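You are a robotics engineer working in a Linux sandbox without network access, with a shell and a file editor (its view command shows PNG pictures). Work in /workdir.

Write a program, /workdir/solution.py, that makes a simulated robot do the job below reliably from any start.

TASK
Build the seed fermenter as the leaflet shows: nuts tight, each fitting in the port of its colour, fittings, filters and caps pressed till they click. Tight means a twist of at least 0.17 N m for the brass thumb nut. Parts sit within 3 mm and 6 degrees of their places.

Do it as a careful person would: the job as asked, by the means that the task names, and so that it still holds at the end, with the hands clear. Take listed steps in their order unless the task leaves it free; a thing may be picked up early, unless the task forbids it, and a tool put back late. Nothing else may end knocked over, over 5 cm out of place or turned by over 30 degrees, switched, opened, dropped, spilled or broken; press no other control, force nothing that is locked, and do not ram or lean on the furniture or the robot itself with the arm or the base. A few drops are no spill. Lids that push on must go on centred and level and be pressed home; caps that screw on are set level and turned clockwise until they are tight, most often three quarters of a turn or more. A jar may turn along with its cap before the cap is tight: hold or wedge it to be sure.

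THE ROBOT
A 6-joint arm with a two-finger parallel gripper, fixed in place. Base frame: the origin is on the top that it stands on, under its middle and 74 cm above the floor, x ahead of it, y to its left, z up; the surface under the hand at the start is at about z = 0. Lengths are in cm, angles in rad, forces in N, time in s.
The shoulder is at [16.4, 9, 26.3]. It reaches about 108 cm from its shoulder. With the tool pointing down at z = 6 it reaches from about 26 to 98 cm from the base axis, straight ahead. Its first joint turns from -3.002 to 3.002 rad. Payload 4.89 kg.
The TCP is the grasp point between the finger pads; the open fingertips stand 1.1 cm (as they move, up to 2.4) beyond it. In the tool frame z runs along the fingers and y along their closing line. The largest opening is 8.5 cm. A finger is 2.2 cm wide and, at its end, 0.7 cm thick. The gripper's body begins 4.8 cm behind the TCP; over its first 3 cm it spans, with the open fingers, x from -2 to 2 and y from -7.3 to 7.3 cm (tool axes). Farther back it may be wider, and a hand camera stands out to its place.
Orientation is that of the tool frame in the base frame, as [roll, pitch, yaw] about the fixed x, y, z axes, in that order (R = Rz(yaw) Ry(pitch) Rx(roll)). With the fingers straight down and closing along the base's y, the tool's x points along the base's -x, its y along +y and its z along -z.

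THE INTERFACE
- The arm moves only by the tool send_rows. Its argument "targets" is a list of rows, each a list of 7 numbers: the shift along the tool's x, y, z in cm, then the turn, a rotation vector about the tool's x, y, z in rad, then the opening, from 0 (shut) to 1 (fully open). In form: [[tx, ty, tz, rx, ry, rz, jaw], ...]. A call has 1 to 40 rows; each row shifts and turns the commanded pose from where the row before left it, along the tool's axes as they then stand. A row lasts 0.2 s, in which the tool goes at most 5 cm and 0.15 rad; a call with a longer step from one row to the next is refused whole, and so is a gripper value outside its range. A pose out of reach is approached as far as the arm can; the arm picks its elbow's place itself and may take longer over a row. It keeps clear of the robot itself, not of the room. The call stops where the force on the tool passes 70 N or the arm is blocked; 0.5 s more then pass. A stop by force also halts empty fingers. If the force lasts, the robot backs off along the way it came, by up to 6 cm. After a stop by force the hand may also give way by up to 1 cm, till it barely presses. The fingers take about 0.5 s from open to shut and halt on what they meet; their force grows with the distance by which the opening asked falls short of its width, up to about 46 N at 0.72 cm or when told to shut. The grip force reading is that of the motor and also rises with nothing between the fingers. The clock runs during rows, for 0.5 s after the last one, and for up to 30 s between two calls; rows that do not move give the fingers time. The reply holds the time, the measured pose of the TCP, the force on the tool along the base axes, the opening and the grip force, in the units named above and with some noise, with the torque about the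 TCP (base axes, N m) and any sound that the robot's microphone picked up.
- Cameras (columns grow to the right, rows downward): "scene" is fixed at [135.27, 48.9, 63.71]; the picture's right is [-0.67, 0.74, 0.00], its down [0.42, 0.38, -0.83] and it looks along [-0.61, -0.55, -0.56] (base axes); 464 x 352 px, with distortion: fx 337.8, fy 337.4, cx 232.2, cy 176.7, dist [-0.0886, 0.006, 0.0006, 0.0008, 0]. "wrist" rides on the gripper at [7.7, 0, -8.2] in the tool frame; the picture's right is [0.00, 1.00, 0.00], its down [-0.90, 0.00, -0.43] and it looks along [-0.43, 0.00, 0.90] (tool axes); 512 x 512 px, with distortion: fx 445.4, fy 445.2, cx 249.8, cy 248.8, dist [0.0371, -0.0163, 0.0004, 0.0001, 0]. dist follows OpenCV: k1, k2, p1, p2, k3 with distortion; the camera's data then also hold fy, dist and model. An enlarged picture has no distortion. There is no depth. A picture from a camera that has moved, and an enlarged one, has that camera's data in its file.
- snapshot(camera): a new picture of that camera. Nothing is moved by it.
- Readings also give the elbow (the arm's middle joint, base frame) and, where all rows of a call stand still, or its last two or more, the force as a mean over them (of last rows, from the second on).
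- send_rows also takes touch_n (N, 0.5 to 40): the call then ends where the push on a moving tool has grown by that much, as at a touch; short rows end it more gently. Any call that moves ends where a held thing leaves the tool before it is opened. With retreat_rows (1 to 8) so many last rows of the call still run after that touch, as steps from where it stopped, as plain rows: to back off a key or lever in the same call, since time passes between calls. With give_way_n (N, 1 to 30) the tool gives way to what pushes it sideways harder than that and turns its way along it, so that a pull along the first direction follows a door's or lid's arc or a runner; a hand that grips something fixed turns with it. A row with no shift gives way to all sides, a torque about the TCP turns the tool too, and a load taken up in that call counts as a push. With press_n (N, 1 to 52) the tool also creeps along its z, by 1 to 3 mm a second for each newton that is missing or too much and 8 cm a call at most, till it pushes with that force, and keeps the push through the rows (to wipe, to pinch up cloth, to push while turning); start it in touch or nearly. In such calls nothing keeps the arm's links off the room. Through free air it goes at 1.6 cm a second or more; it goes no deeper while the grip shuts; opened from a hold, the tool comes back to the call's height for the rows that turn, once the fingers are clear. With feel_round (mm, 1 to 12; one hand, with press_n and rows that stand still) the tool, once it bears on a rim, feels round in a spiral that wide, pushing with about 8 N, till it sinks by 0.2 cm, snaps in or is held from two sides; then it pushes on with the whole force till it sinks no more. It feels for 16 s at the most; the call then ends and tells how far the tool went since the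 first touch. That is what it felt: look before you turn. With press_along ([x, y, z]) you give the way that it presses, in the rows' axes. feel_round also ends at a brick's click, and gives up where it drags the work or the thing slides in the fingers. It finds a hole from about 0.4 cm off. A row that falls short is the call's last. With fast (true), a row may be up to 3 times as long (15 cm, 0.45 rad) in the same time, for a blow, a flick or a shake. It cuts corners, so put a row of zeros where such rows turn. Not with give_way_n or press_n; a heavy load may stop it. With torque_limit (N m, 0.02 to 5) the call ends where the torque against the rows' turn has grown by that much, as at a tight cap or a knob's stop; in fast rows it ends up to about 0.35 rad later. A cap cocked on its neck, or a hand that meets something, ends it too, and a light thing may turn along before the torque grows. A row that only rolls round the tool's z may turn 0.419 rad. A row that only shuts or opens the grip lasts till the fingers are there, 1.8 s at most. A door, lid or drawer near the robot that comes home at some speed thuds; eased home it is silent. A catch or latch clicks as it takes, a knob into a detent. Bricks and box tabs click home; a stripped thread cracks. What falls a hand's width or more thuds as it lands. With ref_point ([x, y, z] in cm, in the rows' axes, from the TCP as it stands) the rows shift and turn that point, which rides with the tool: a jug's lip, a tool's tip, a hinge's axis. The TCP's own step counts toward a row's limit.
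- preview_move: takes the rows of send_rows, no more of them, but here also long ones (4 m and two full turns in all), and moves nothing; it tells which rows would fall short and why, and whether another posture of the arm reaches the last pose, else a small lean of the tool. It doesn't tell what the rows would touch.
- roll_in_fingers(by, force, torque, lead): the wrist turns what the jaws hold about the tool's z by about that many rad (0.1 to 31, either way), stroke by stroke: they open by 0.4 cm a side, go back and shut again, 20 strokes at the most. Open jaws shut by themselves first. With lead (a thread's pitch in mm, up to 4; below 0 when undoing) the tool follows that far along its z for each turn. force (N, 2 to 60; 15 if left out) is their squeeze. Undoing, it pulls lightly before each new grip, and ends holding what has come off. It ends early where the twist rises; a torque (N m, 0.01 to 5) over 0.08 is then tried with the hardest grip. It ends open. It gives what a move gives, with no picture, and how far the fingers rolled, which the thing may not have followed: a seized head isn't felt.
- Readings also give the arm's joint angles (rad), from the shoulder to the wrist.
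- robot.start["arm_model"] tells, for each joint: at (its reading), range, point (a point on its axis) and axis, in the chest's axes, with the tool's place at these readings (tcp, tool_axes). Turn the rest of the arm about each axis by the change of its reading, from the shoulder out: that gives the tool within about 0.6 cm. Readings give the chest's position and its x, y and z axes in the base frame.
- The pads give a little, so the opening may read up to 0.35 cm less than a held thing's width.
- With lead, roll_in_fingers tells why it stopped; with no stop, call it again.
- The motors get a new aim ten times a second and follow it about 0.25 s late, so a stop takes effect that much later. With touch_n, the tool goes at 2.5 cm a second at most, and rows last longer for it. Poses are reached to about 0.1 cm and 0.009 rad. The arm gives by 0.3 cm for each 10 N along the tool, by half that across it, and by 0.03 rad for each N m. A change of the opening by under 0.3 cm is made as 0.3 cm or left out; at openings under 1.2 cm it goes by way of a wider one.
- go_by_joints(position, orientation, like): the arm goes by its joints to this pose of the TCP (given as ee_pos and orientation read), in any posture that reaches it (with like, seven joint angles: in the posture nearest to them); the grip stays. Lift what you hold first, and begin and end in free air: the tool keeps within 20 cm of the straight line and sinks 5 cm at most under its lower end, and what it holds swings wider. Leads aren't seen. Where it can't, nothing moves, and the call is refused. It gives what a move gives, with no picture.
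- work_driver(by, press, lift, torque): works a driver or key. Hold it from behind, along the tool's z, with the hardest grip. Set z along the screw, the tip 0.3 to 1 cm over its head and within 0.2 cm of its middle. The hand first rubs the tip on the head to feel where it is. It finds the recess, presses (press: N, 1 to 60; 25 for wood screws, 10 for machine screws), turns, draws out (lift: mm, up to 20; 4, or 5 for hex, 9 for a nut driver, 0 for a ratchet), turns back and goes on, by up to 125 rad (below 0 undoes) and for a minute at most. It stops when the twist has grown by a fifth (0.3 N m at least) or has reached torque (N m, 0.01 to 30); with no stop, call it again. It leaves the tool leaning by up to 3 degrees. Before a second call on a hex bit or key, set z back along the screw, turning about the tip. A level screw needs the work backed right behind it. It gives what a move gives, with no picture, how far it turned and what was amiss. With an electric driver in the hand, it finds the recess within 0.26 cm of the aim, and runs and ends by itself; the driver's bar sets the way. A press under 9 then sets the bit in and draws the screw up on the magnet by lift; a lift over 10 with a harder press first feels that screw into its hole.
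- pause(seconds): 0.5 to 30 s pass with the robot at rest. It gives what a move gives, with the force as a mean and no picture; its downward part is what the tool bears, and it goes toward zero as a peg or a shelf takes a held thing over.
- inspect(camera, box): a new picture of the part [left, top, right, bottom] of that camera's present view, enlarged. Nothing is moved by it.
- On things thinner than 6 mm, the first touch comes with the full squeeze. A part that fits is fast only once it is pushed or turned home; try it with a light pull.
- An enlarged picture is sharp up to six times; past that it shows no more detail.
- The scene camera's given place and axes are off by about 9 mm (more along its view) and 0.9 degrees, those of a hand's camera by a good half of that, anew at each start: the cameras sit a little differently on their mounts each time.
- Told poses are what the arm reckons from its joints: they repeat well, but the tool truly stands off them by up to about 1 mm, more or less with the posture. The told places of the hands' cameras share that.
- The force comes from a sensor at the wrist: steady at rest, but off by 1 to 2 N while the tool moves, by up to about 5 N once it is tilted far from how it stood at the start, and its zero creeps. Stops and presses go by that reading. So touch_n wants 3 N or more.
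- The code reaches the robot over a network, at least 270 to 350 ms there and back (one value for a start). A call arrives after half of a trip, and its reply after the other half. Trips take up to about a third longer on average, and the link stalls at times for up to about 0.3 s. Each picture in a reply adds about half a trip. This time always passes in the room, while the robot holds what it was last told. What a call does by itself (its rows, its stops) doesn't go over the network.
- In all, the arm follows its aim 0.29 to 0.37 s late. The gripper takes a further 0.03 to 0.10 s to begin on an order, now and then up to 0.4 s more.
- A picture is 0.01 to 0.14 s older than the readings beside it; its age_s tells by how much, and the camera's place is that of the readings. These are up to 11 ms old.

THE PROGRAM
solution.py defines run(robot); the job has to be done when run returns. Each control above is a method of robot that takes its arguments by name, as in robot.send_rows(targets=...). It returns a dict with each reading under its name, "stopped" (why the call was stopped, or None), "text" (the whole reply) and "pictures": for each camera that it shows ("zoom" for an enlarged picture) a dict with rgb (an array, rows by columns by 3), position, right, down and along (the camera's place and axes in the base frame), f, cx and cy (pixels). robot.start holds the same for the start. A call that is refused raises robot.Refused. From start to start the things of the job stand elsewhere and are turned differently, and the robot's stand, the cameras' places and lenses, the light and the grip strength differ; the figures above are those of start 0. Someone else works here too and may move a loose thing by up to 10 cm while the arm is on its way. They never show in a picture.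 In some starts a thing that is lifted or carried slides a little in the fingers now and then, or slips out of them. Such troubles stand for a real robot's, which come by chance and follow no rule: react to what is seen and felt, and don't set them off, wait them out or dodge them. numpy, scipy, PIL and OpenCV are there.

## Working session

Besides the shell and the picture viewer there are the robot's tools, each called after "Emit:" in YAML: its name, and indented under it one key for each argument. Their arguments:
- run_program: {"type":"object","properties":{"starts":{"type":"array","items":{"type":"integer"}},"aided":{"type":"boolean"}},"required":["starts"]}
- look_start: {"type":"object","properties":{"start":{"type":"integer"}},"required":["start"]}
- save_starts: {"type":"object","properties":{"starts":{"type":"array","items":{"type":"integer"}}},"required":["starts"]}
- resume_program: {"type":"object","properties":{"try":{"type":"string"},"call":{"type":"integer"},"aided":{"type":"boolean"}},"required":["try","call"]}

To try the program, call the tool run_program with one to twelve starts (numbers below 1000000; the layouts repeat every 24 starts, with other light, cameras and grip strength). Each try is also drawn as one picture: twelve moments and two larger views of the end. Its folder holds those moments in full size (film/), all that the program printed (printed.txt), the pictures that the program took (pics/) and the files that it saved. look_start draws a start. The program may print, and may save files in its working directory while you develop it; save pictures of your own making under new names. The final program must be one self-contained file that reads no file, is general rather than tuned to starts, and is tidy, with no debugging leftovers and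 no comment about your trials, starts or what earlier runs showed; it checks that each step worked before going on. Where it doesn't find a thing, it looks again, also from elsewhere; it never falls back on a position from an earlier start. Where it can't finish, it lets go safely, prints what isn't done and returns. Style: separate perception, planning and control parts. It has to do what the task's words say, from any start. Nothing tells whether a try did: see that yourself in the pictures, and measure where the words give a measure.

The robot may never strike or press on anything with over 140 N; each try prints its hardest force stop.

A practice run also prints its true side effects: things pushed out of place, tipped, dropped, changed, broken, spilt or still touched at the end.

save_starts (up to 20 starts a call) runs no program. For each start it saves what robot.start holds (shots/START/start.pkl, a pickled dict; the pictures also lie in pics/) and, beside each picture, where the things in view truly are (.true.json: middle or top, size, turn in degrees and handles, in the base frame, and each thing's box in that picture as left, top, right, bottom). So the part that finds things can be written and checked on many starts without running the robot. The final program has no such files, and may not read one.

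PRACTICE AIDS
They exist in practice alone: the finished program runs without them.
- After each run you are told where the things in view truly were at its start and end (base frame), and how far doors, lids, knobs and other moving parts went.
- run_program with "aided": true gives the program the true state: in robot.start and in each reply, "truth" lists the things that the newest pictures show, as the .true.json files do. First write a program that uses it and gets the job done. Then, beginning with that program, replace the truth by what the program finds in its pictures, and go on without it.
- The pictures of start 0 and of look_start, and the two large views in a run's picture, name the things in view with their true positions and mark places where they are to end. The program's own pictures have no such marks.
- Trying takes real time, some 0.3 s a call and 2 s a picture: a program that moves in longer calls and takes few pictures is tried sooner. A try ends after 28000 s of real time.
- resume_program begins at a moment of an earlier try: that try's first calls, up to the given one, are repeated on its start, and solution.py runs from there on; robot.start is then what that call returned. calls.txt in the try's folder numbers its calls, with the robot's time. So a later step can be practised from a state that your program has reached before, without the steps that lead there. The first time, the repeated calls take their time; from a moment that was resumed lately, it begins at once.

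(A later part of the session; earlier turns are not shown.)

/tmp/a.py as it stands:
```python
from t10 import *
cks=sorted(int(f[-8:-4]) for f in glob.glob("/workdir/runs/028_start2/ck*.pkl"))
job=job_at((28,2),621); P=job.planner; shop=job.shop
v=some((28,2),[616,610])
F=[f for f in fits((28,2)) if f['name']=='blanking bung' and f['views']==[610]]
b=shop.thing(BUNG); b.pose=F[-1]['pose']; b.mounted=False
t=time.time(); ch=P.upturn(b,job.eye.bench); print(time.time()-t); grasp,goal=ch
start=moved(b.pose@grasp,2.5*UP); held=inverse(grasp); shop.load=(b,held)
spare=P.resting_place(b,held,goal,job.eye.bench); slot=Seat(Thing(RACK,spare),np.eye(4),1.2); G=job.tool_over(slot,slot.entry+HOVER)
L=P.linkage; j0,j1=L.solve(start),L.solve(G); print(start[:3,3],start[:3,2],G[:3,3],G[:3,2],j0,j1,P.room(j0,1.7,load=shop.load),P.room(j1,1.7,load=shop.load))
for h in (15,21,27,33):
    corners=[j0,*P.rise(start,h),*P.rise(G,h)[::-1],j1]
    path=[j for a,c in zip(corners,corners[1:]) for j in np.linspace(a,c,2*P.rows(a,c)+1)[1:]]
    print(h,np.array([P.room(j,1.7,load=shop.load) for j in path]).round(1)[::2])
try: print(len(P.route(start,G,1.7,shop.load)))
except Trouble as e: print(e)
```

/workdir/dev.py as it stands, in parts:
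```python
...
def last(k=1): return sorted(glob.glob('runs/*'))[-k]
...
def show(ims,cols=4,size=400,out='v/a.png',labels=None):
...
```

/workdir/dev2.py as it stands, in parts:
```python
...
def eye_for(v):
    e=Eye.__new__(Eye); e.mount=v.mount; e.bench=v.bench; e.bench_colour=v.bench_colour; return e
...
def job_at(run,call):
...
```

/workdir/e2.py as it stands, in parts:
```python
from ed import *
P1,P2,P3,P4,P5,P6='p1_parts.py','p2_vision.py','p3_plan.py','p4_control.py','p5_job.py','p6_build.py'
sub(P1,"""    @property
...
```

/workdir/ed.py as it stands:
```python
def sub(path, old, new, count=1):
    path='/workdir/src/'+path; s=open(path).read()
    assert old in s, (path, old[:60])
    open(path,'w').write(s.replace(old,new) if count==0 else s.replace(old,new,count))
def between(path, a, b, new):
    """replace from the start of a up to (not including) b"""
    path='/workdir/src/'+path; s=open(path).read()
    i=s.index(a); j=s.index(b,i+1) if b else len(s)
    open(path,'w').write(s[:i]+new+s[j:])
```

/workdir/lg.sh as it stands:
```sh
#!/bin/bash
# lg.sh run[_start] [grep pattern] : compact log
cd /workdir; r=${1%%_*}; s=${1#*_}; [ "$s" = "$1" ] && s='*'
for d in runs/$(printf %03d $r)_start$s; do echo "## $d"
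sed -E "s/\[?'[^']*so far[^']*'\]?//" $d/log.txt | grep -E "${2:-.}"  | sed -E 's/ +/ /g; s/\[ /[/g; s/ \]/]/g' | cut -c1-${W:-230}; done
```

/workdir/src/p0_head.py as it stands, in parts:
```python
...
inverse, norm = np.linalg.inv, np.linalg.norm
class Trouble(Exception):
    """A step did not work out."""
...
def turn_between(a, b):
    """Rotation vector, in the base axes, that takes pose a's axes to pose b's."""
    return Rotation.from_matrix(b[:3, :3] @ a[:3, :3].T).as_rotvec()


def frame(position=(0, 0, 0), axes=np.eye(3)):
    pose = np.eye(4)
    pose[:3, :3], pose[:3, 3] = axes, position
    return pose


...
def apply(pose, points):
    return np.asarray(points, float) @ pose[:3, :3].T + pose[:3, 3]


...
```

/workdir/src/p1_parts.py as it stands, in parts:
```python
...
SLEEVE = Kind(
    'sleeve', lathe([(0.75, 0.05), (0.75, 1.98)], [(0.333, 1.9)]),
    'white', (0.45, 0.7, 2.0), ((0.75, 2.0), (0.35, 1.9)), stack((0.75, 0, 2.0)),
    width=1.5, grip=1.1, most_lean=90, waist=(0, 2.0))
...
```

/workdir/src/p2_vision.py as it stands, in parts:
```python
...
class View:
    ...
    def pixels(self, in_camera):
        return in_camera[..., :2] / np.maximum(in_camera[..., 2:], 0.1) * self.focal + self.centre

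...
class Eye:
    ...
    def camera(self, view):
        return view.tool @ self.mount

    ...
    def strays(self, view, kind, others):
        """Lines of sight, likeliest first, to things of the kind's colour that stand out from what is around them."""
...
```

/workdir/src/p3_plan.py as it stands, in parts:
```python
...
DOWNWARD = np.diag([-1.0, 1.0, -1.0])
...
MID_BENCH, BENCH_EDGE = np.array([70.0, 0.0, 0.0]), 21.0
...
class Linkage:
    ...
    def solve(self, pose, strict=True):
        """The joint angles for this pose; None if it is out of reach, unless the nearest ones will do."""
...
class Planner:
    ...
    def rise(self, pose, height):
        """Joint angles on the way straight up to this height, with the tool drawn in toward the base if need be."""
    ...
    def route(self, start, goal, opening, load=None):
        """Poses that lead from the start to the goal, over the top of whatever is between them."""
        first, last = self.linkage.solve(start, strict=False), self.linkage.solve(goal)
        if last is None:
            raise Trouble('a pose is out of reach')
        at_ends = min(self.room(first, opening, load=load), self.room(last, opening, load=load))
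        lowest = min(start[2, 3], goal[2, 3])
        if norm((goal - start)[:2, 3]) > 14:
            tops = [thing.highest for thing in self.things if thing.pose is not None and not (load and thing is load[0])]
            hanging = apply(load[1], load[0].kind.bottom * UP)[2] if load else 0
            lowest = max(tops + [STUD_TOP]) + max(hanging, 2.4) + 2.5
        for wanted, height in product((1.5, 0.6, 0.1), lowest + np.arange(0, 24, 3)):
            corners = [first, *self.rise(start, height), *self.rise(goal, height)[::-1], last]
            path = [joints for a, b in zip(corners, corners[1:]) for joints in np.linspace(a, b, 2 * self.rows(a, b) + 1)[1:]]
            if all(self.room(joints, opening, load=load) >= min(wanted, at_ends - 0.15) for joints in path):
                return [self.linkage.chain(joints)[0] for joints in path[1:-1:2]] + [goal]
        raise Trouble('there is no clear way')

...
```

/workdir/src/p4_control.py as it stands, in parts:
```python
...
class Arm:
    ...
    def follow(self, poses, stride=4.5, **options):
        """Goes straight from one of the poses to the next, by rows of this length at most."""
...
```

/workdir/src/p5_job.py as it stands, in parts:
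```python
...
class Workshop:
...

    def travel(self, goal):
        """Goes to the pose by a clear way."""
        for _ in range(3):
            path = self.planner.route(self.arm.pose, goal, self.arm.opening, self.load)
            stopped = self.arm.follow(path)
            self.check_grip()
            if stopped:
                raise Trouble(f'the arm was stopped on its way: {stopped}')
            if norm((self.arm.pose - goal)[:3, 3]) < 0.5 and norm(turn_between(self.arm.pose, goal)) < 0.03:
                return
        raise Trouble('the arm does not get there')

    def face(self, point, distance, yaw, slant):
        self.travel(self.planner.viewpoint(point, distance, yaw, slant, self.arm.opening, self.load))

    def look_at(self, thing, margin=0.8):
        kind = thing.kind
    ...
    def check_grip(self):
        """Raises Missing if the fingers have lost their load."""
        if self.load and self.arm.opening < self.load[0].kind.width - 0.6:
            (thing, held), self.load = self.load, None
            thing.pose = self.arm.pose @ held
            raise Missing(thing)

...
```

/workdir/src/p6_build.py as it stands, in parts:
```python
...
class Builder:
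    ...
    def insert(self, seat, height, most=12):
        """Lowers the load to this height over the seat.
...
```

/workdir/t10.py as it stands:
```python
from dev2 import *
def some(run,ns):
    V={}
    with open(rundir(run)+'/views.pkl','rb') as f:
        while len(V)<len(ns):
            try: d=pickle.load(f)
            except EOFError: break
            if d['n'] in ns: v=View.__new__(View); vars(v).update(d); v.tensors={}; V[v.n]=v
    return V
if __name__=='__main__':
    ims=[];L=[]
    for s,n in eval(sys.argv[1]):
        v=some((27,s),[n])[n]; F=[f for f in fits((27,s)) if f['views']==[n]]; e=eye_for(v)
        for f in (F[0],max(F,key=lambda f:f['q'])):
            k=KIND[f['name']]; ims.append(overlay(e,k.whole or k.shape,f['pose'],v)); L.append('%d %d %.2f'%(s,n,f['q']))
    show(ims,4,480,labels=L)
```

```bash
cd /workdir; echo $PYTHONPATH; cp /tmp/a.py a_.py; python3 a_.py
```

```text
0.26830124855041504
[ 53.31  -35.025   5.359] [ 0.255  0.046 -0.966] [ 58.602 -14.738  15.656] [ 0.681 -0.681 -0.269] [-0.968  0.59   2.031  2.73   1.333 -1.134] [-0.331  0.931  2.299  4.5    2.007 -3.011] 0.7054093309401737 0.7257567055412415
15 [0.7 0.7 0.7 1.  1.6 2.5 3.  3.3 3.7 4.  4.  3.4 2.9 2.6 1.5 0.6 0.3 0.5 0.5 0.4 0.4 0.1 0.6 1. ]
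21 [0.7 0.7 0.7 0.7 0.9 1.6 2.4 2.9 3.1 3.5 4.  3.8 3.2 3.1 3.  2.9 2.9 2.9 3.  3.  2.8 2.5 2.2 1.8 1.4 1.1 0.8]
27 [0.7 0.7 0.7 0.7 0.7 0.7 0.9 1.6 2.4 2.9 3.1 3.5 4.1 3.8 3.7 3.4 3.1 2.9 2.9 3.4 3.8 3.6 3.3 3.1 2.8 2.4 2.  1.6 1.3 0.9]
33 [0.7 0.7 0.7 0.7 0.7 0.7 0.7 0.9 1.6 2.4 2.9 3.1 3.5 4.1 4.4 3.9 3.4 3.4 3.8 4.3 4.2 4.2 4.1 3.9 3.6 3.4 3.1 2.7 2.3 1.9 1.5 1.2 0.9]
28
```

```bash
cd /workdir; cat > /tmp/e.py <<'E'
import sys; sys.path.insert(0,'/workdir')
from ed import *
sub('p3_plan.py','''        for wanted, height in product((1.5, 0.6, 0.1), lowest + np.arange(0, 24, 3)):
            corners = [first, *self.rise(start, height), *self.rise(goal, height)[::-1], last]
''','''        detour = np.r_[self.linkage.solve(frame(MID_BENCH + (-10, 0, 34), DOWNWARD))[:5], (first[5] + last[5]) / 2]
        for via, wanted, height in product(([], [detour]), (1.5, 0.6, 0.1), lowest + np.arange(0, 24, 3)):
            corners = [first, *self.rise(start, height), *via, *self.rise(goal, height)[::-1], last]
''')
between('p5_job.py','    def travel(','    def face(','''    def travel(self, goal):
        """Goes to the pose by a clear way; if the arm does not get there, it comes back."""
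        arm, way = self.arm, [self.arm.pose]
        for _ in range(3):
            path = self.planner.route(arm.pose, goal, arm.opening, self.load)
            stopped = arm.follow(path)
            self.check_grip()
            if stopped:
                raise Trouble(f'the arm was stopped on its way: {stopped}')
            if norm((arm.pose - goal)[:3, 3]) < 0.5 and norm(turn_between(arm.pose, goal)) < 0.03:
                return
            way += path[:np.argmin([norm(pose - arm.pose) for pose in path])]
        arm.follow(way[::-1])
        raise Trouble('the arm does not get there')

''')
E
python3 /tmp/e.py; cat > a_.py <<'E'
from t10 import *
V=some((28,9),[116,120,124,128,136,139]); job=job_at((28,9),[int(f[-8:-4]) for f in sorted(glob.glob("/workdir/runs/028_start9/ck*.pkl"))][2])
known=[t for t in job.shop.things if t.pose is not None and t.kind is not SLEEVE]; ims=[]
for n,v in V.items():
    e=eye_for(v); cam=e.camera(v); im=v.rgb.copy()
    rays=e.strays(v,SLEEVE,known)
    for i,r in enumerate(rays[:8]):
        u=v.pixels(r@cam[:3,:3]); cv2.circle(im,tuple(u.astype(int)),14,(255,0,0),1); cv2.putText(im,str(i),tuple((u+12).astype(int)),0,0.5,(255,0,0),1)
    u=v.pixels(apply(inverse(cam),[99.1,12.6,0.7])); cv2.circle(im,tuple(u.astype(int)),22,(0,255,0),1); ims.append(im)
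show(ims,3,480,labels=list(V))
E
python3 a_.py
```

```text
(no output)
```

View /workdir/v/a.png

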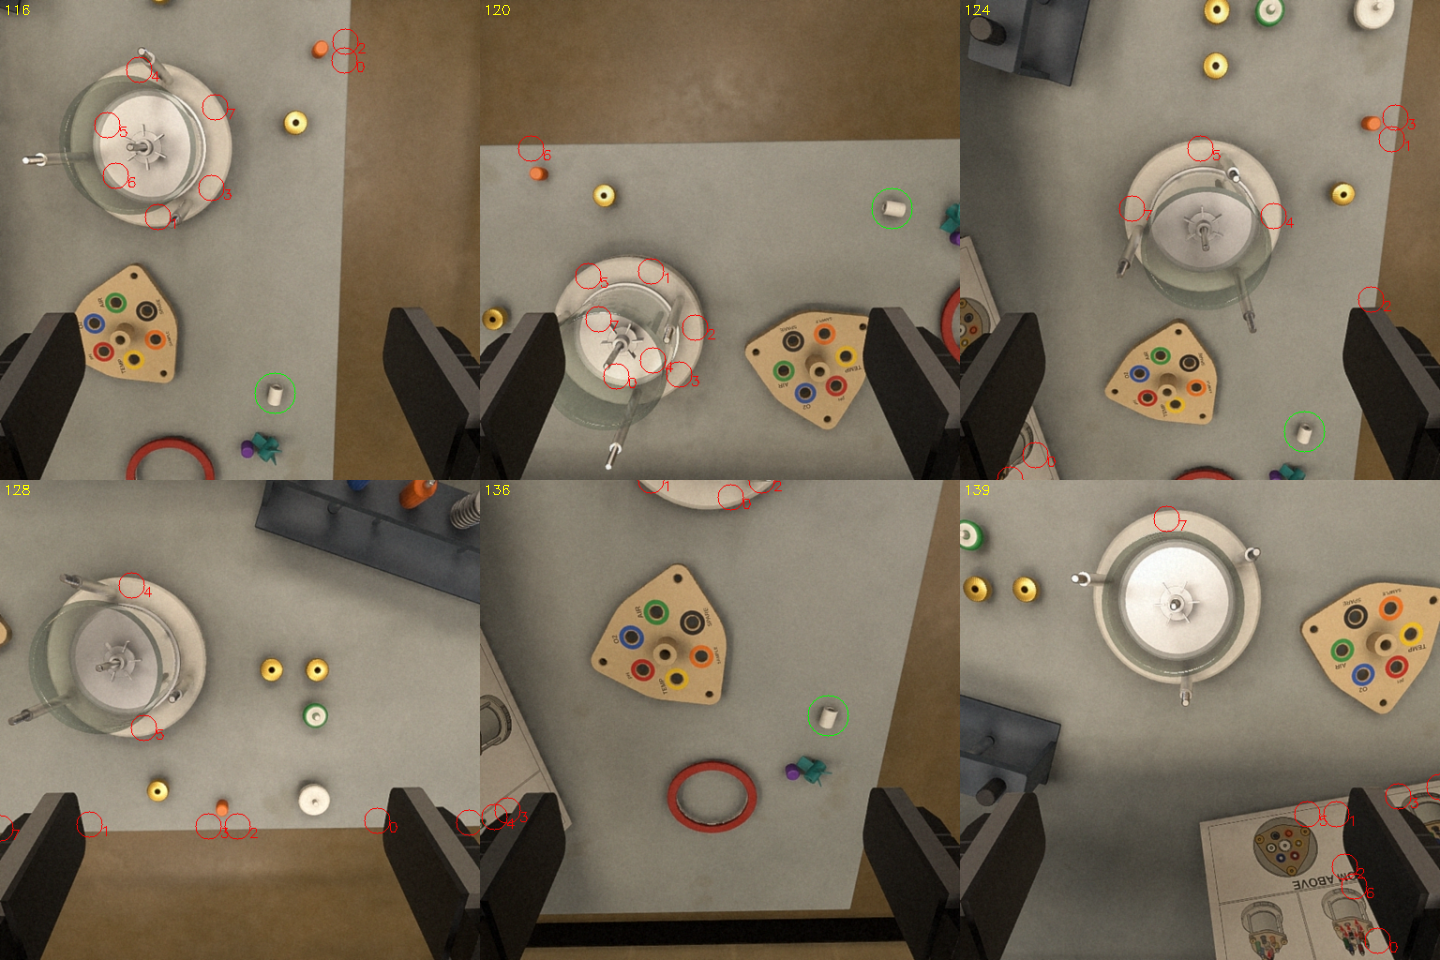

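```bash
cd /workdir; W=170 ./lg.sh 28_9 | awk -F'[[|]' '$2>=2044 && $2<=2216' | grep -E "TROUBLE|grasp|EXAMINE|in hand|fit inlet" | head -24; cat > a_.py <<'E'
from t10 import *
ims=[];L=[]
for s,ns in ((9,[2044,2048,2050]),(1,[941,942,949,951]),(3,[631,641,643]),(5,[282,283])):
    V=some((28,s),ns+[max(ns)+k for k in range(1,4)])
    for n in ns:
        m=min(k for k in V if k>=n); ims.append(V[m]); L.append('%d:%d'%(s,m))
show(ims,4,360,labels=L)
E
timeout 500 python3 a_.py
```

```text
[2044|7339] EXAMINE inlet filter [51. 4.6 1.3] lean 61 low -0.10 q 0.72 []
[2044|7339] grasp inlet filter yaw 22 tilt 46 0.4s
[2047|7349] fit inlet filter [2047] q 0.76 d [-0.013 0.003 -0.055 -0.005 0.018 -0.157] at [49.804 4.167 0.493 22.337 -56.946 -6.889]
[2049|7352] !! TROUBLE the inlet filter is not where it was
[2060|7396] EXAMINE inlet filter [51. 4.6 1.3] lean 61 low -0.08 q 0.78 []
[2060|7397] grasp inlet filter yaw 22 tilt 46 0.4s
[2063|7406] fit inlet filter [2063] q 0.71 d [-0.021 0.011 -0.053 -0.018 0.049 -0.09] at [49.787 4.158 0.523 22.447 -57.004 -6.806]
[2065|7410] !! TROUBLE the inlet filter is not where it was
[2076|7455] EXAMINE inlet filter [51. 4.6 1.3] lean 61 low -0.06 q 0.77 []
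[2076|7456] grasp inlet filter yaw -158 tilt 41 0.5s
[2079|7462] fit inlet filter [2079] q 0.99 d [-0.055 0.022 -0.053 0.022 -0.055 -0.037] at [49.764 4.16 0.524 22.452 -56.815 -12.497]
[2082|7466] fit inlet filter [2082] q 0.77 d [0.004 0.014 0.032 -0.044 0.118 -0.156] at [49.768 4.174 0.557 22.342 -56.994 -12.652]
[2082|7466] fit inlet filter [2079, 2082] q 0.84 d [0.024 0.012 0.01 -0.101 0.269 -0.173] at [49.792 4.186 0.566 22.272 -57.33 -12.823]
[2085|7470] in hand inlet filter q 0.80>0.80 d [-0.04 -0.01 0.01 -0. -1.15 -0.]
[2087|7476] in hand inlet filter q 0.82>0.82 d [-0. -0. 0.03 0. 0.3 0.]
[2091|7481] in hand inlet filter q 0.82>0.82 d [-0. 0. 0.01 0. 0.06 0.]
[2109|7512] !! TROUBLE the inlet filter is not where it was
[2119|7526] !! TROUBLE the inlet filter is not where it was
[2132|7580] EXAMINE inlet filter [44.7 -4. 1.3] lean 63 low -0.10 q 0.73 []
[2132|7580] grasp inlet filter yaw -176 tilt 39 0.4s
[2135|7587] fit inlet filter [2135] q 0.97 d [-0.027 0.027 -0.025 0.048 -0.689 -0.887] at [43.305 -4.079 0.558 2.962 -62.226 -11.31]
[2138|7591] fit inlet filter [2138] q 0.73 d [0.018 0.007 -0.019 0.041 -0.866 0.118] at [43.323 -4.072 0.539 3.048 -61.353 -11.193]
[2138|7591] fit inlet filter [2135, 2138] q 0.84 d [0.014 0.002 -0.003 0.012 -0.177 -0.189] at [43.337 -4.07 0.536 2.835 -61.186 -11.381]
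[2141|7595] in hand inlet filter q 0.78>0.78 d [-0.03 -0. 0. 0.09 -1.29 0.11]Traceback (most recent call last):
  File "/workdir/a_.py", line 6, in <module>
    m=min(k for k in V if k>=n); ims.append(V[m]); L.append('%d:%d'%(s,m))
ValueError: min() iterable argument is empty
```

View /workdir/v/a.png

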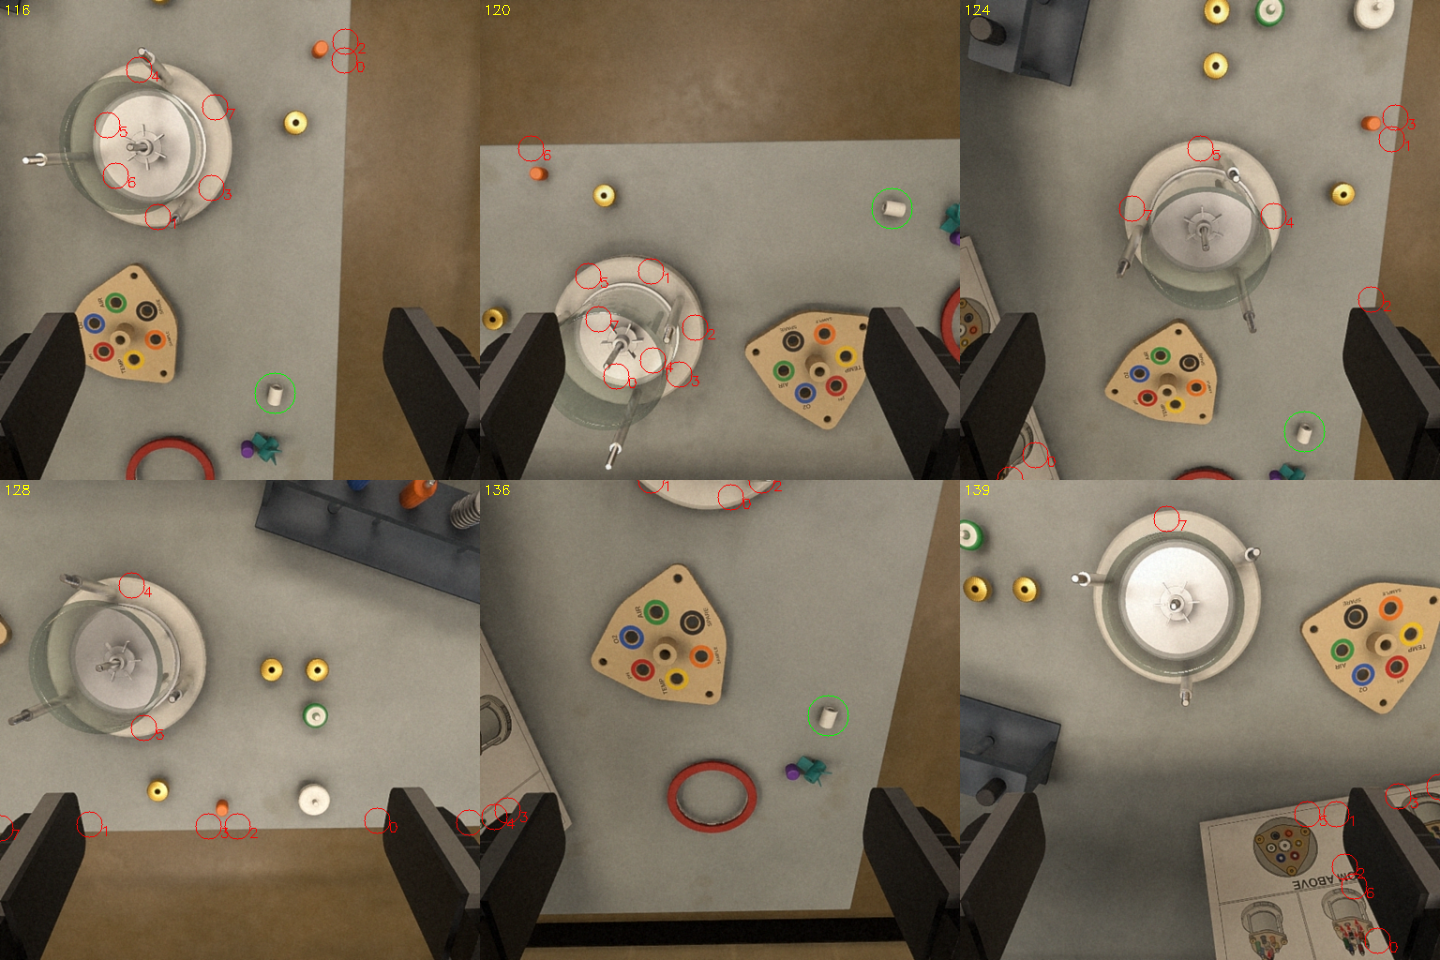

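```bash
cd /workdir && wc -l src/*.py && cat build.sh && cat src/p0_head.py src/p1_parts.py
```

```text
   134 src/devtail.py
    89 src/kin.py
    92 src/p0_head.py
   325 src/p1_parts.py
   448 src/p2_vision.py
   363 src/p3_plan.py
   117 src/p4_control.py
   355 src/p5_job.py
   387 src/p6_build.py
   203 src/vis.py
  2513 total
#!/bin/bash
# build.sh [final] | build.sh '{"stop":"sleeve","resume":[10,120],"script":"x.py"}'
cd /workdir
if [ "$1" = final ]; then cat src/p[0-9]*.py > solution.py; else cat src/p[0-9]*.py src/devtail.py > solution.py; echo "${1:-{\}}" > cfg.json; fi
python3 -m py_compile solution.py && rm -rf __pycache__
"""Builds the seed fermenter of the leaflet.

The program has five parts: what is known of the parts, perception (their edges are fitted to pictures
of the wrist camera), planning (reach and clearance), control (moves and touches) and the job itself.
Lengths are in cm, angles in rad, forces in N. A pose is a 4 x 4 matrix, in the base frame unless named otherwise.
"""
from dataclasses import dataclass
from functools import cached_property
from itertools import product

import cv2
import numpy as np
from scipy.optimize import linear_sum_assignment
from scipy.spatial.distance import cdist
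from scipy.spatial.transform import Rotation

UP = np.array([0.0, 0.0, 1.0])
inverse, norm = np.linalg.inv, np.linalg.norm


class Trouble(Exception):
    """A step did not work out."""


class Lost(Trouble):
    """A thing is nowhere to be found."""


class Missing(Trouble):
    """A thing is not where it was last seen."""

    def __init__(self, thing, how='is not where it was'):
        super().__init__(f'the {thing.kind.name} {how}')
        self.thing = thing


def turn(vector):
    return cv2.Rodrigues(np.array(vector, float))[0]


def turn_between(a, b):
    """Rotation vector, in the base axes, that takes pose a's axes to pose b's."""
    return Rotation.from_matrix(b[:3, :3] @ a[:3, :3].T).as_rotvec()


def frame(position=(0, 0, 0), axes=np.eye(3)):
    pose = np.eye(4)
    pose[:3, :3], pose[:3, 3] = axes, position
    return pose


def upright(position, yaw=0.0):
    return frame(position, turn(yaw * UP))


def moved(pose, shift=(0, 0, 0), spin=(0, 0, 0), pivot=None):
    """The pose turned about the pivot (its own origin if none is given), then shifted."""
    pivot = pose[:3, 3] if pivot is None else pivot
    axes = turn(spin)
    return frame(pivot + axes @ (pose[:3, 3] - pivot) + shift, axes @ pose[:3, :3])


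def apply(pose, points):
    return np.asarray(points, float) @ pose[:3, :3].T + pose[:3, 3]


def unit(vector):
    return np.asarray(vector, float) / max(norm(vector), 1e-9)


def polar(radius, angle):
    return radius * np.cos(angle), radius * np.sin(angle)


def wrap(angle, period=2 * np.pi):
    return (angle + period / 2) % period - period / 2


def yaw_of(pose):
    return np.arctan2(pose[1, 0] - pose[0, 1], pose[0, 0] + pose[1, 1])


def levelled(pose):
    """Only the pose's place and turn on the bench."""
    return upright(pose[:3, 3] * (1, 1, 0), yaw_of(pose))


def lean_of(pose):
    """Rotation vector that stands the pose's z axis upright."""
    return unit(np.cross(pose[:3, 2], UP)) * np.arccos(np.clip(pose[2, 2], -1, 1))


# ------------------------------------------------------------------------------------------------
# The parts
# ------------------------------------------------------------------------------------------------

class Shape:
    """Upright round bodies (x, y, outline of (radius, height)), drawn circles (x, y, z, radius) and straight edges.

    Screens are further bodies that hide what lies behind them but have no edges of their own.
    """

    def __init__(self, bodies, circles=(), lines=(), screens=()):
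        self.bodies = [(x, y, np.array(outline, float)) for x, y, outline in bodies]
        self.drawn = len(circles)
        self.circles = list(circles) + [(x, y, z, r) for x, y, outline in self.bodies for r, z in outline]
        self.lines = [(np.array(a, float), np.array(b, float)) for a, b in lines]
        self.cones = np.array([(x, y, *a, *b) for x, y, outline in list(bodies) + list(screens)
                               for a, b in zip(outline, outline[1:]) if b[1] - a[1] > 0.03]).reshape(-1, 6)

    def outline_edges(self, eye):
        """The straight sides of the bodies, as an eye at this place sees them."""
        for x, y, outline in self.bodies:
            far, toward = np.hypot(eye[0] - x, eye[1] - y), np.arctan2(eye[1] - y, eye[0] - x)
            for (r0, z0), (r1, z1) in zip(outline, outline[1:]):
                if z1 - z0 > 0.2:
                    cosine = (r0 + (r1 - r0) / (z1 - z0) * (eye[2] - z0)) / max(far, 1e-6)
                    for angle in toward + np.arccos(cosine) * np.array([1, -1]) if abs(cosine) < 0.98 else ():
                        yield np.r_[polar(r0, angle), z0] + [x, y, 0], np.r_[polar(r1, angle), z1] + [x, y, 0]

    def edges(self, eye, gap):
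        """Points about gap apart, and their tangents, on the edges that an eye at this place can see."""
        points, tangents, lifts = [], [], []
        for index, (x, y, z, r) in enumerate(self.circles):
            a = np.linspace(0, 2 * np.pi, int(np.clip(2 * np.pi * r / gap, 14, 100)), endpoint=False)
            points.append(np.c_[x + r * np.cos(a), y + r * np.sin(a), z + 0 * a])
            tangents.append(np.c_[-np.sin(a), np.cos(a), 0 * a])
            lifts.append(np.full(len(a), 0.12 * np.sign(eye[2] - z) * (index < self.drawn)))
        for a, b in self.lines + list(self.outline_edges(eye)):
            count = int(np.clip(norm(b - a) / gap, 1, 40))
            points.append(a + np.outer((np.arange(count) + 0.5) / count, b - a))
            tangents.append(np.tile(unit(b - a), (count, 1)))
            lifts.append(np.zeros(count))
        points, tangents = np.vstack(points), np.vstack(tangents)
        seen = ~self.hides(points + np.outer(np.concatenate(lifts), UP), eye, -0.012)
        return points[seen], tangents[seen]

    def hides(self, points, eye, margin):
        """Which of the points lie behind the shape, grown by the margin, for an eye at this place."""
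        x, y, r0, z0, r1, z1 = self.cones.T[:, :, None]
        rx, ry, rz = (eye - points).T
        rz = np.where(abs(rz) < 1e-6, 1e-6, rz)
        dx, dy, z = points[:, 0] - x, points[:, 1] - y, points[:, 2]
        a, b = (z0 - margin - z) / rz, (z1 + margin - z) / rz
        first, last = np.maximum(np.minimum(a, b), 0), np.minimum(np.maximum(a, b), 1)
        nearest = np.clip(-(dx * rx + dy * ry) / np.maximum(rx * rx + ry * ry, 1e-9), first, last)
        inside = np.zeros(dx.shape, bool)
        for t in (nearest, first, last):
            radius = r0 + (r1 - r0) * np.clip((z + t * rz - z0) / (z1 - z0), 0, 1) + margin
            inside |= np.hypot(dx + t * rx, dy + t * ry) < radius
        return (inside & (first < last)).any(0)


def lathe(outline, circles=(), lines=()):
    """A shape that is round about its z axis; circles are given as (radius, height)."""
    return Shape([(0, 0, outline)], [(0, 0, z, r) for r, z in circles], lines)


def blades(count, *edges):
    return [(turn(angle * UP) @ a, turn(angle * UP) @ b)
            for angle in np.arange(count) * 2 * np.pi / count for a, b in edges]


@dataclass(frozen=True, eq=False)
class Kind:
    """What is known of a part. Heights are in its own frame: from its foot, or from a fitting's shoulder."""
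    name: str
    shape: Shape
    colour: str
    patch: tuple             # inner radius, outer radius and height of a face of that colour
    signs: tuple             # circles (radius, height) by which it is spotted from above
    bulk: tuple              # rings (x, y, inner radius, outer radius, bottom, top) that it fills
    width: float = 0.0       # between the fingers
    grip: float = 0.0        # height down to which the fingertips may reach
    wall: float = 0.0        # distance of the grasp from its axis
    rest: float = 0.0        # height of its frame above the bench before it is fitted
    period: float = 0.0      # turn after which it looks the same; 0 if it is round
    most_lean: int = 180     # in degrees; 90 if it is the same upside down
    waist: tuple = (0, 0)    # heights between which it has that width
    whole: Shape = None      # its shape out of the rack, where more of it shows

    @cached_property
    def bottom(self):
        return min(ring[4] for ring in self.bulk)

    @cached_property
    def top(self):
        return max(ring[5] for ring in self.bulk)

    @cached_property
    def radius(self):
        return max(np.hypot(ring[0], ring[1]) + ring[3] for ring in self.bulk)

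    @cached_property
    def is_plain(self):
        """Whether it is nowhere wider than at its waist."""
        return self.radius < self.width / 2 + 0.1

    @cached_property
    def heart(self):
        """The middle of its coloured body."""
        return UP * (np.mean(self.waist) if self.is_plain else self.top / 2)

    @cached_property
    def size(self):
        """Half the length of that body."""
        return max(self.radius, np.ptp(self.waist) / 2)

    @cached_property
    def reach(self):
        """How far it reaches from there."""
        return max(np.hypot(np.hypot(x, y) + r, z - self.heart[2]) for x, y, _, r, *ends in self.bulk for z in ends)

    @cached_property
    def skin(self):
        """Points all over it, as balls of no size."""
        return np.array([(x + outer * np.cos(angle), y + outer * np.sin(angle), z, 0)
                         for x, y, _, outer, bottom, top in self.bulk
                         for z in np.linspace(bottom, top, int((top - bottom) / 1.5) + 2)
                         for angle in np.linspace(0, 2 * np.pi, int(4 * outer) + 10, endpoint=False)])


def stack(*steps):
    """Bulk of solid cylinders (radius, bottom, top) on the axis."""
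    return tuple((0, 0, 0, *step) for step in steps)


STUDS = [polar(6.6, angle) for angle in np.radians([90, 205, 335])]
PORTS = [polar(3.5, angle) for angle in np.radians(np.arange(0, 360, 60))]
COLLAR, SPINDLE_TOP, RIM, POST_TOP, STUD_TOP = 3.9, 11.5, 12.1, 12.7, 15.0
NUT_SEAT, THREAD_PITCH = 14.0, 0.1
PLATE_THICKNESS, BOSS_TOP = 1.2, 3.4
RACK_TOP, RACK_PITCH = 9.15, 4.4

SPINDLE = lathe([(0.3, COLLAR), (0.3, SPINDLE_TOP - 0.11), (0.19, SPINDLE_TOP)])
STUD_OUTLINE = [(0.3, POST_TOP), (0.3, STUD_TOP - 0.1), (0.2, STUD_TOP)]

VESSEL = Kind(
    'vessel',
    Shape([(0, 0, [(8.0, 0.1), (8.0, 2.43), (7.72, 2.75)]), SPINDLE.bodies[0]]
          + [(x, y, [(0.5, 2.75), (0.5, POST_TOP)] + STUD_OUTLINE) for x, y in STUDS],
          [(0, 0, RIM, 5.08), (0, 0, 3.37, 4.81), (0, 0, COLLAR, 0.77)]),
    'steel', (5.8, 7.6, 2.75), ((8.0, 2.4), (4.81, 3.4)),
    stack((8.0, 0, 3.4), (0.3, 0, SPINDLE_TOP)) + ((0, 0, 4.8, 5.1, 0, RIM),)
    + tuple((x, y, 0, r, 0, top) for x, y in STUDS for r, top in ((0.5, POST_TOP), (0.3, STUD_TOP))),
    period=2 * np.pi)

TURBINE = Kind(
    'turbine',
    lathe([(0.75, 0.03), (0.75, 1.14), (1.49, 1.14), (1.49, 1.26), (0.75, 1.26), (0.75, 2.37)], [(0.333, 2.3)],
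          blades(6, *[((0.95, y, 1.64), (2.1, y, 1.64)) for y in (-0.075, 0.075)])),
    'steel', (0.8, 1.4, 1.26), ((0.75, 2.4), (0.35, 2.3), (1.49, 1.26)), stack((0.75, 0, 2.4), (2.1, 0.7, 1.66)),
    width=1.5, grip=1.8, most_lean=90, waist=(1.7, 2.4), period=np.pi / 3)

SLEEVE = Kind(
    'sleeve', lathe([(0.75, 0.05), (0.75, 1.98)], [(0.333, 1.9)]),
    'white', (0.45, 0.7, 2.0), ((0.75, 2.0), (0.35, 1.9)), stack((0.75, 0, 2.0)),
    width=1.5, grip=1.1, most_lean=90, waist=(0, 2.0))

IMPELLER = Kind(
    'impeller',
    lathe([(0.75, 0.03), (0.75, 2.37)], [(0.333, 2.3)],
          blades(3, ((0.8, 0.61, 1.63), (2.2, 0.61, 1.63)), ((0.8, -0.61, 0.77), (2.2, -0.61, 0.77)),
                 ((2.2, -0.61, 0.77), (2.2, 0.61, 1.63)))),
    'teal', (0.4, 0.75, 2.4), ((0.75, 2.4), (0.35, 2.3)), stack((0.75, 0, 2.4), (2.3, 0.7, 1.7)),
    width=1.5, grip=1.82, most_lean=90, waist=(1.7, 2.4), period=2 * np.pi / 3)

SPINDLE_CAP = Kind(
    'spindle cap', lathe([(0.75, 0.01), (0.75, 1.27), (0.62, 1.4)], [(0.35, 0.05)]),
    'purple', (0, 0.65, 1.4), ((0.75, 1.3),), stack((0.75, 0, 1.4)), width=1.5, grip=0.3, waist=(0, 1.3))

SEAL = Kind(
    'seal ring',
    Shape([], [(0, 0, 0.68, 5.35), (0, 0, 1.1, 5.35), (0, 0, 1.1, 4.3), (0, 0, 0.0, 4.3)],
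          screens=[(*polar(4.825, angle), [(0.5, 0.7), (0.5, 1.05)]) for angle in np.radians(np.arange(0, 360, 8))]),
    'red', (4.4, 5.2, 1.15), ((5.35, 1.0), (4.3, 1.1)), ((0, 0, 4.3, 5.35, 0, 1.2),),
    width=1.05, grip=0.25, waist=(0.2, 1.1), wall=4.825)

PLATE = Kind(
    'head plate',
    Shape([(0, 0, [(1.1, PLATE_THICKNESS), (1.1, BOSS_TOP - 0.03)])],
          [(x, y, PLATE_THICKNESS, r) for x, y in PORTS for r in (1.197, 0.77)]
          + [(x, y, PLATE_THICKNESS - 0.08, 0.367) for x, y in STUDS],
          screens=[(0, 0, [(5.8, 0), (5.8, 1.0)])]
          + [(k * x, k * y, [(r, 0), (r, 1.0)]) for x, y in STUDS for k, r in ((0.6, 3.1), (0.85, 1.95), (1, 1.25))]),
    'beige', (1.2, 5.6, PLATE_THICKNESS), ((5.75, PLATE_THICKNESS), (1.1, BOSS_TOP)),
    stack((5.8, 0, PLATE_THICKNESS), (1.1, 0, BOSS_TOP))
    + tuple((k * x, k * y, 0, r, 0, PLATE_THICKNESS) for x, y in STUDS for k, r in ((0.7, 2.7), (1, 1.25))),
    width=2.2, grip=1.6, waist=(PLATE_THICKNESS, BOSS_TOP), period=2 * np.pi)

NUT = Kind(
    'thumb nut', lathe([(0.74, 0), (0.74, 0.6), (1.21, 0.64), (1.185, 1.55)], [(0.356, 1.64), (0.356, 0.08)]),
    'brass', (0.45, 1.1, 1.65), ((1.2, 1.55), (0.36, 1.63)), stack((0.7, 0, 0.6), (1.2, 0.6, 1.7)),
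    width=2.4, grip=0.5, waist=(0.6, 1.6))


def fitting(name, colour, shaft, head, stem=None):
    """A fitting with a coloured head of this height on a shaft (its outline), and a stem (radius, height) on top."""
    outline = [(0.84, 0.01), (0.84, head - 0.1)]
    bulk = ((0.6, shaft[0][1], 0), (0.85, 0, head))
    if stem:
        outline += [(stem[0], head), (stem[0], head + stem[1] - 0.08)]
        bulk += ((stem[0], head, head + stem[1]),)
    return Kind(name, lathe(outline), colour, (0.55, 0.8, head), ((0.85, head - 0.1),), stack(*bulk), width=1.7,
                grip=max(head - 1.9, 0.6), rest=RACK_TOP, waist=(0, head), whole=lathe(shaft + [(0.6, 0)] + outline))


PLUG = [(0.6, -1.2)]
BUNG = fitting('blanking bung', 'black', PLUG, 2.4)
ACIDITY_PROBE = fitting('acidity probe', 'red', [(0.4, -8.1), (0.6, -7.42)], 3.0, (0.5, 0.92))
OXYGEN_PROBE = fitting('oxygen probe', 'blue', [(0.42, -8.1), (0.6, -7.92)], 3.0, (0.5, 0.92))
SENSOR = fitting('temperature sensor', 'yellow', [(0.25, -7.9), (0.25, -1.25)] + PLUG, 2.6, (0.5, 0.92))
SPARGER = fitting('air sparger', 'green', [(0.45, -8.3), (0.45, -6.9), (0.3, -6.8), (0.3, -1.25)] + PLUG, 4.0, (0.3, 1.03))
SAMPLE_PIPE = fitting('sample pipe', 'orange', [(0.3, -8.3), (0.3, -1.25)] + PLUG, 3.0, (0.3, 1.03))
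PORT_FITTINGS = (BUNG, ACIDITY_PROBE, OXYGEN_PROBE, SENSOR, SPARGER, SAMPLE_PIPE)

FINNED = ([(0.8, 0.03)]
          + [(r, 0.5 + 0.5 * fin + dz) for fin in range(8) for r, dz in ((0.8, 0), (1.09, 0), (1.09, 0.16), (0.8, 0.16))]
          + [(0.8, 4.5), (0.3, 4.6), (0.3, 5.5)])
CONDENSER = Kind(
    'condenser', lathe(FINNED), 'steel', (0.35, 1.0, 4.4), ((1.09, 4.15), (0.8, 4.5), (0.3, 5.5)),
    stack((0.5, -1.2, 0), (1.1, 0, 4.6), (0.3, 4.6, 5.6)), width=2.2, grip=2.0, rest=RACK_TOP, waist=(0.5, 4.2),
    whole=lathe([(0.5, -1.2), (0.5, 0)] + FINNED))


def air_filter(name, colour, neck, radius, face):
    shape = lathe([(neck, 0.03), (neck, 1.18), (radius, 1.18), (radius, 1.9), (0.28, 2.06), (0.28, 2.9)],
                  [(face, 2.06), (0.42, 2.06), (0.33, 0.05)])
    return Kind(name, shape, colour, (face, radius, 2.0), ((radius, 1.9),),
                stack((neck, 0, 1.1), (radius, 1.0, 2.1), (0.3, 2.1, 3.0)), width=2 * radius, grip=0.8,
                waist=(1.15, 1.95))


INLET_FILTER = air_filter('inlet filter', 'green', 0.655, 1.3, 1.0)
EXHAUST_FILTER = air_filter('exhaust filter', 'white', 0.7, 1.7, 1.375)
SAMPLE_CAP = Kind(
    'sample cap', lathe([(0.705, 0), (0.705, 1.48), (0.54, 1.63)], [(0.35, 0.05)]),
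    'orange', (0, 0.6, 1.6), ((0.7, 1.45),), stack((0.7, 0, 1.6)), width=1.4, grip=0.4, waist=(0, 1.5))

RACK = Kind(
    'rack', Shape([], screens=[(x, 0, [(1.4, RACK_TOP - 1), (1.4, RACK_TOP - 0.05)]) for x in np.arange(-14, 15, 2.0)]),
    'black', (0, 0, 0), (),
    tuple((x, 0, 0, r, 0, top) for x in np.arange(-14, 15, 2.0) for r, top in ((2.4, RACK_TOP), (4.0, 1.0))))

ALL_PARTS = (VESSEL, PLATE, SEAL, IMPELLER, SPINDLE_CAP, *PORT_FITTINGS[1:], CONDENSER, BUNG,
             INLET_FILTER, SAMPLE_CAP, NUT, NUT, NUT, EXHAUST_FILTER, SLEEVE, TURBINE)


@dataclass(eq=False)
class Thing:
    """One part in the room. Its pose is None while its place is not known."""
    kind: Kind
    pose: np.ndarray = None
    mounted: bool = False
    slot: np.ndarray = None       # where it hung in the rack
    last_seen: np.ndarray = None  # where on the bench it was before it went astray

    @property
    def middle(self):
        return apply(self.pose, (0, 0, (max(self.kind.bottom, 0) + self.kind.top) / 2))

    @property
    def highest(self):
        return apply(self.pose, self.kind.skin[:, :3])[:, 2].max()

    @property
    def lowest(self):
        return apply(self.pose, self.kind.skin[:, :3])[:, 2].min()

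    @property
    def leans(self):
        return self.pose[2, 2] < np.cos(0.1)

    @property
    def hangs(self):
        return bool(self.kind.rest) and not self.leans and abs(self.pose[2, 3] - RACK_TOP) < 1

    @property
    def shape(self):
        return self.kind.whole if self.kind.whole and self.leans else self.kind.shape

    def gaps(self, balls):
        """The gap between the thing and each of these balls (x, y, z, radius); for far ones, a lower bound."""
        kind = self.kind
        local = (balls[:, :3] - self.pose[:3, 3]) @ self.pose[:3, :3]
        gaps = norm(local, axis=1) - np.hypot(kind.radius, max(kind.top, -kind.bottom))
        near = gaps - balls[:, 3] < 4
        if near.any():
            x, y, inner, outer, bottom, top = np.array(kind.bulk).T[:, :, None]
            px, py, pz = local[near].T
            far = np.hypot(px - x, py - y)
            across, along = np.maximum(inner - far, far - outer), np.maximum(bottom - pz, pz - top)
            gaps[near] = (np.hypot(np.maximum(across, 0), np.maximum(along, 0))
                          + np.minimum(np.maximum(across, along), 0)).min(0)
        return gaps - balls[:, 3]


@dataclass
class Seat:
    """Where a part belongs: a pose in its holder's frame, and how far above that the two first meet."""
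    holder: Thing
    local: np.ndarray
    entry: float

    @property
    def pose(self):
        return self.holder.pose @ self.local

    def height(self, pose):
        return (inverse(self.pose) @ pose)[2, 3]

    def holds(self, pose):
        """Whether a part in this pose is on the seat, however far down it has got."""
        local = inverse(self.pose) @ pose
        return norm(local[:2, 3]) < 0.5 and local[2, 2] > 0.98 and -0.6 < local[2, 3] < max(self.entry - 0.2, 0.3)
```

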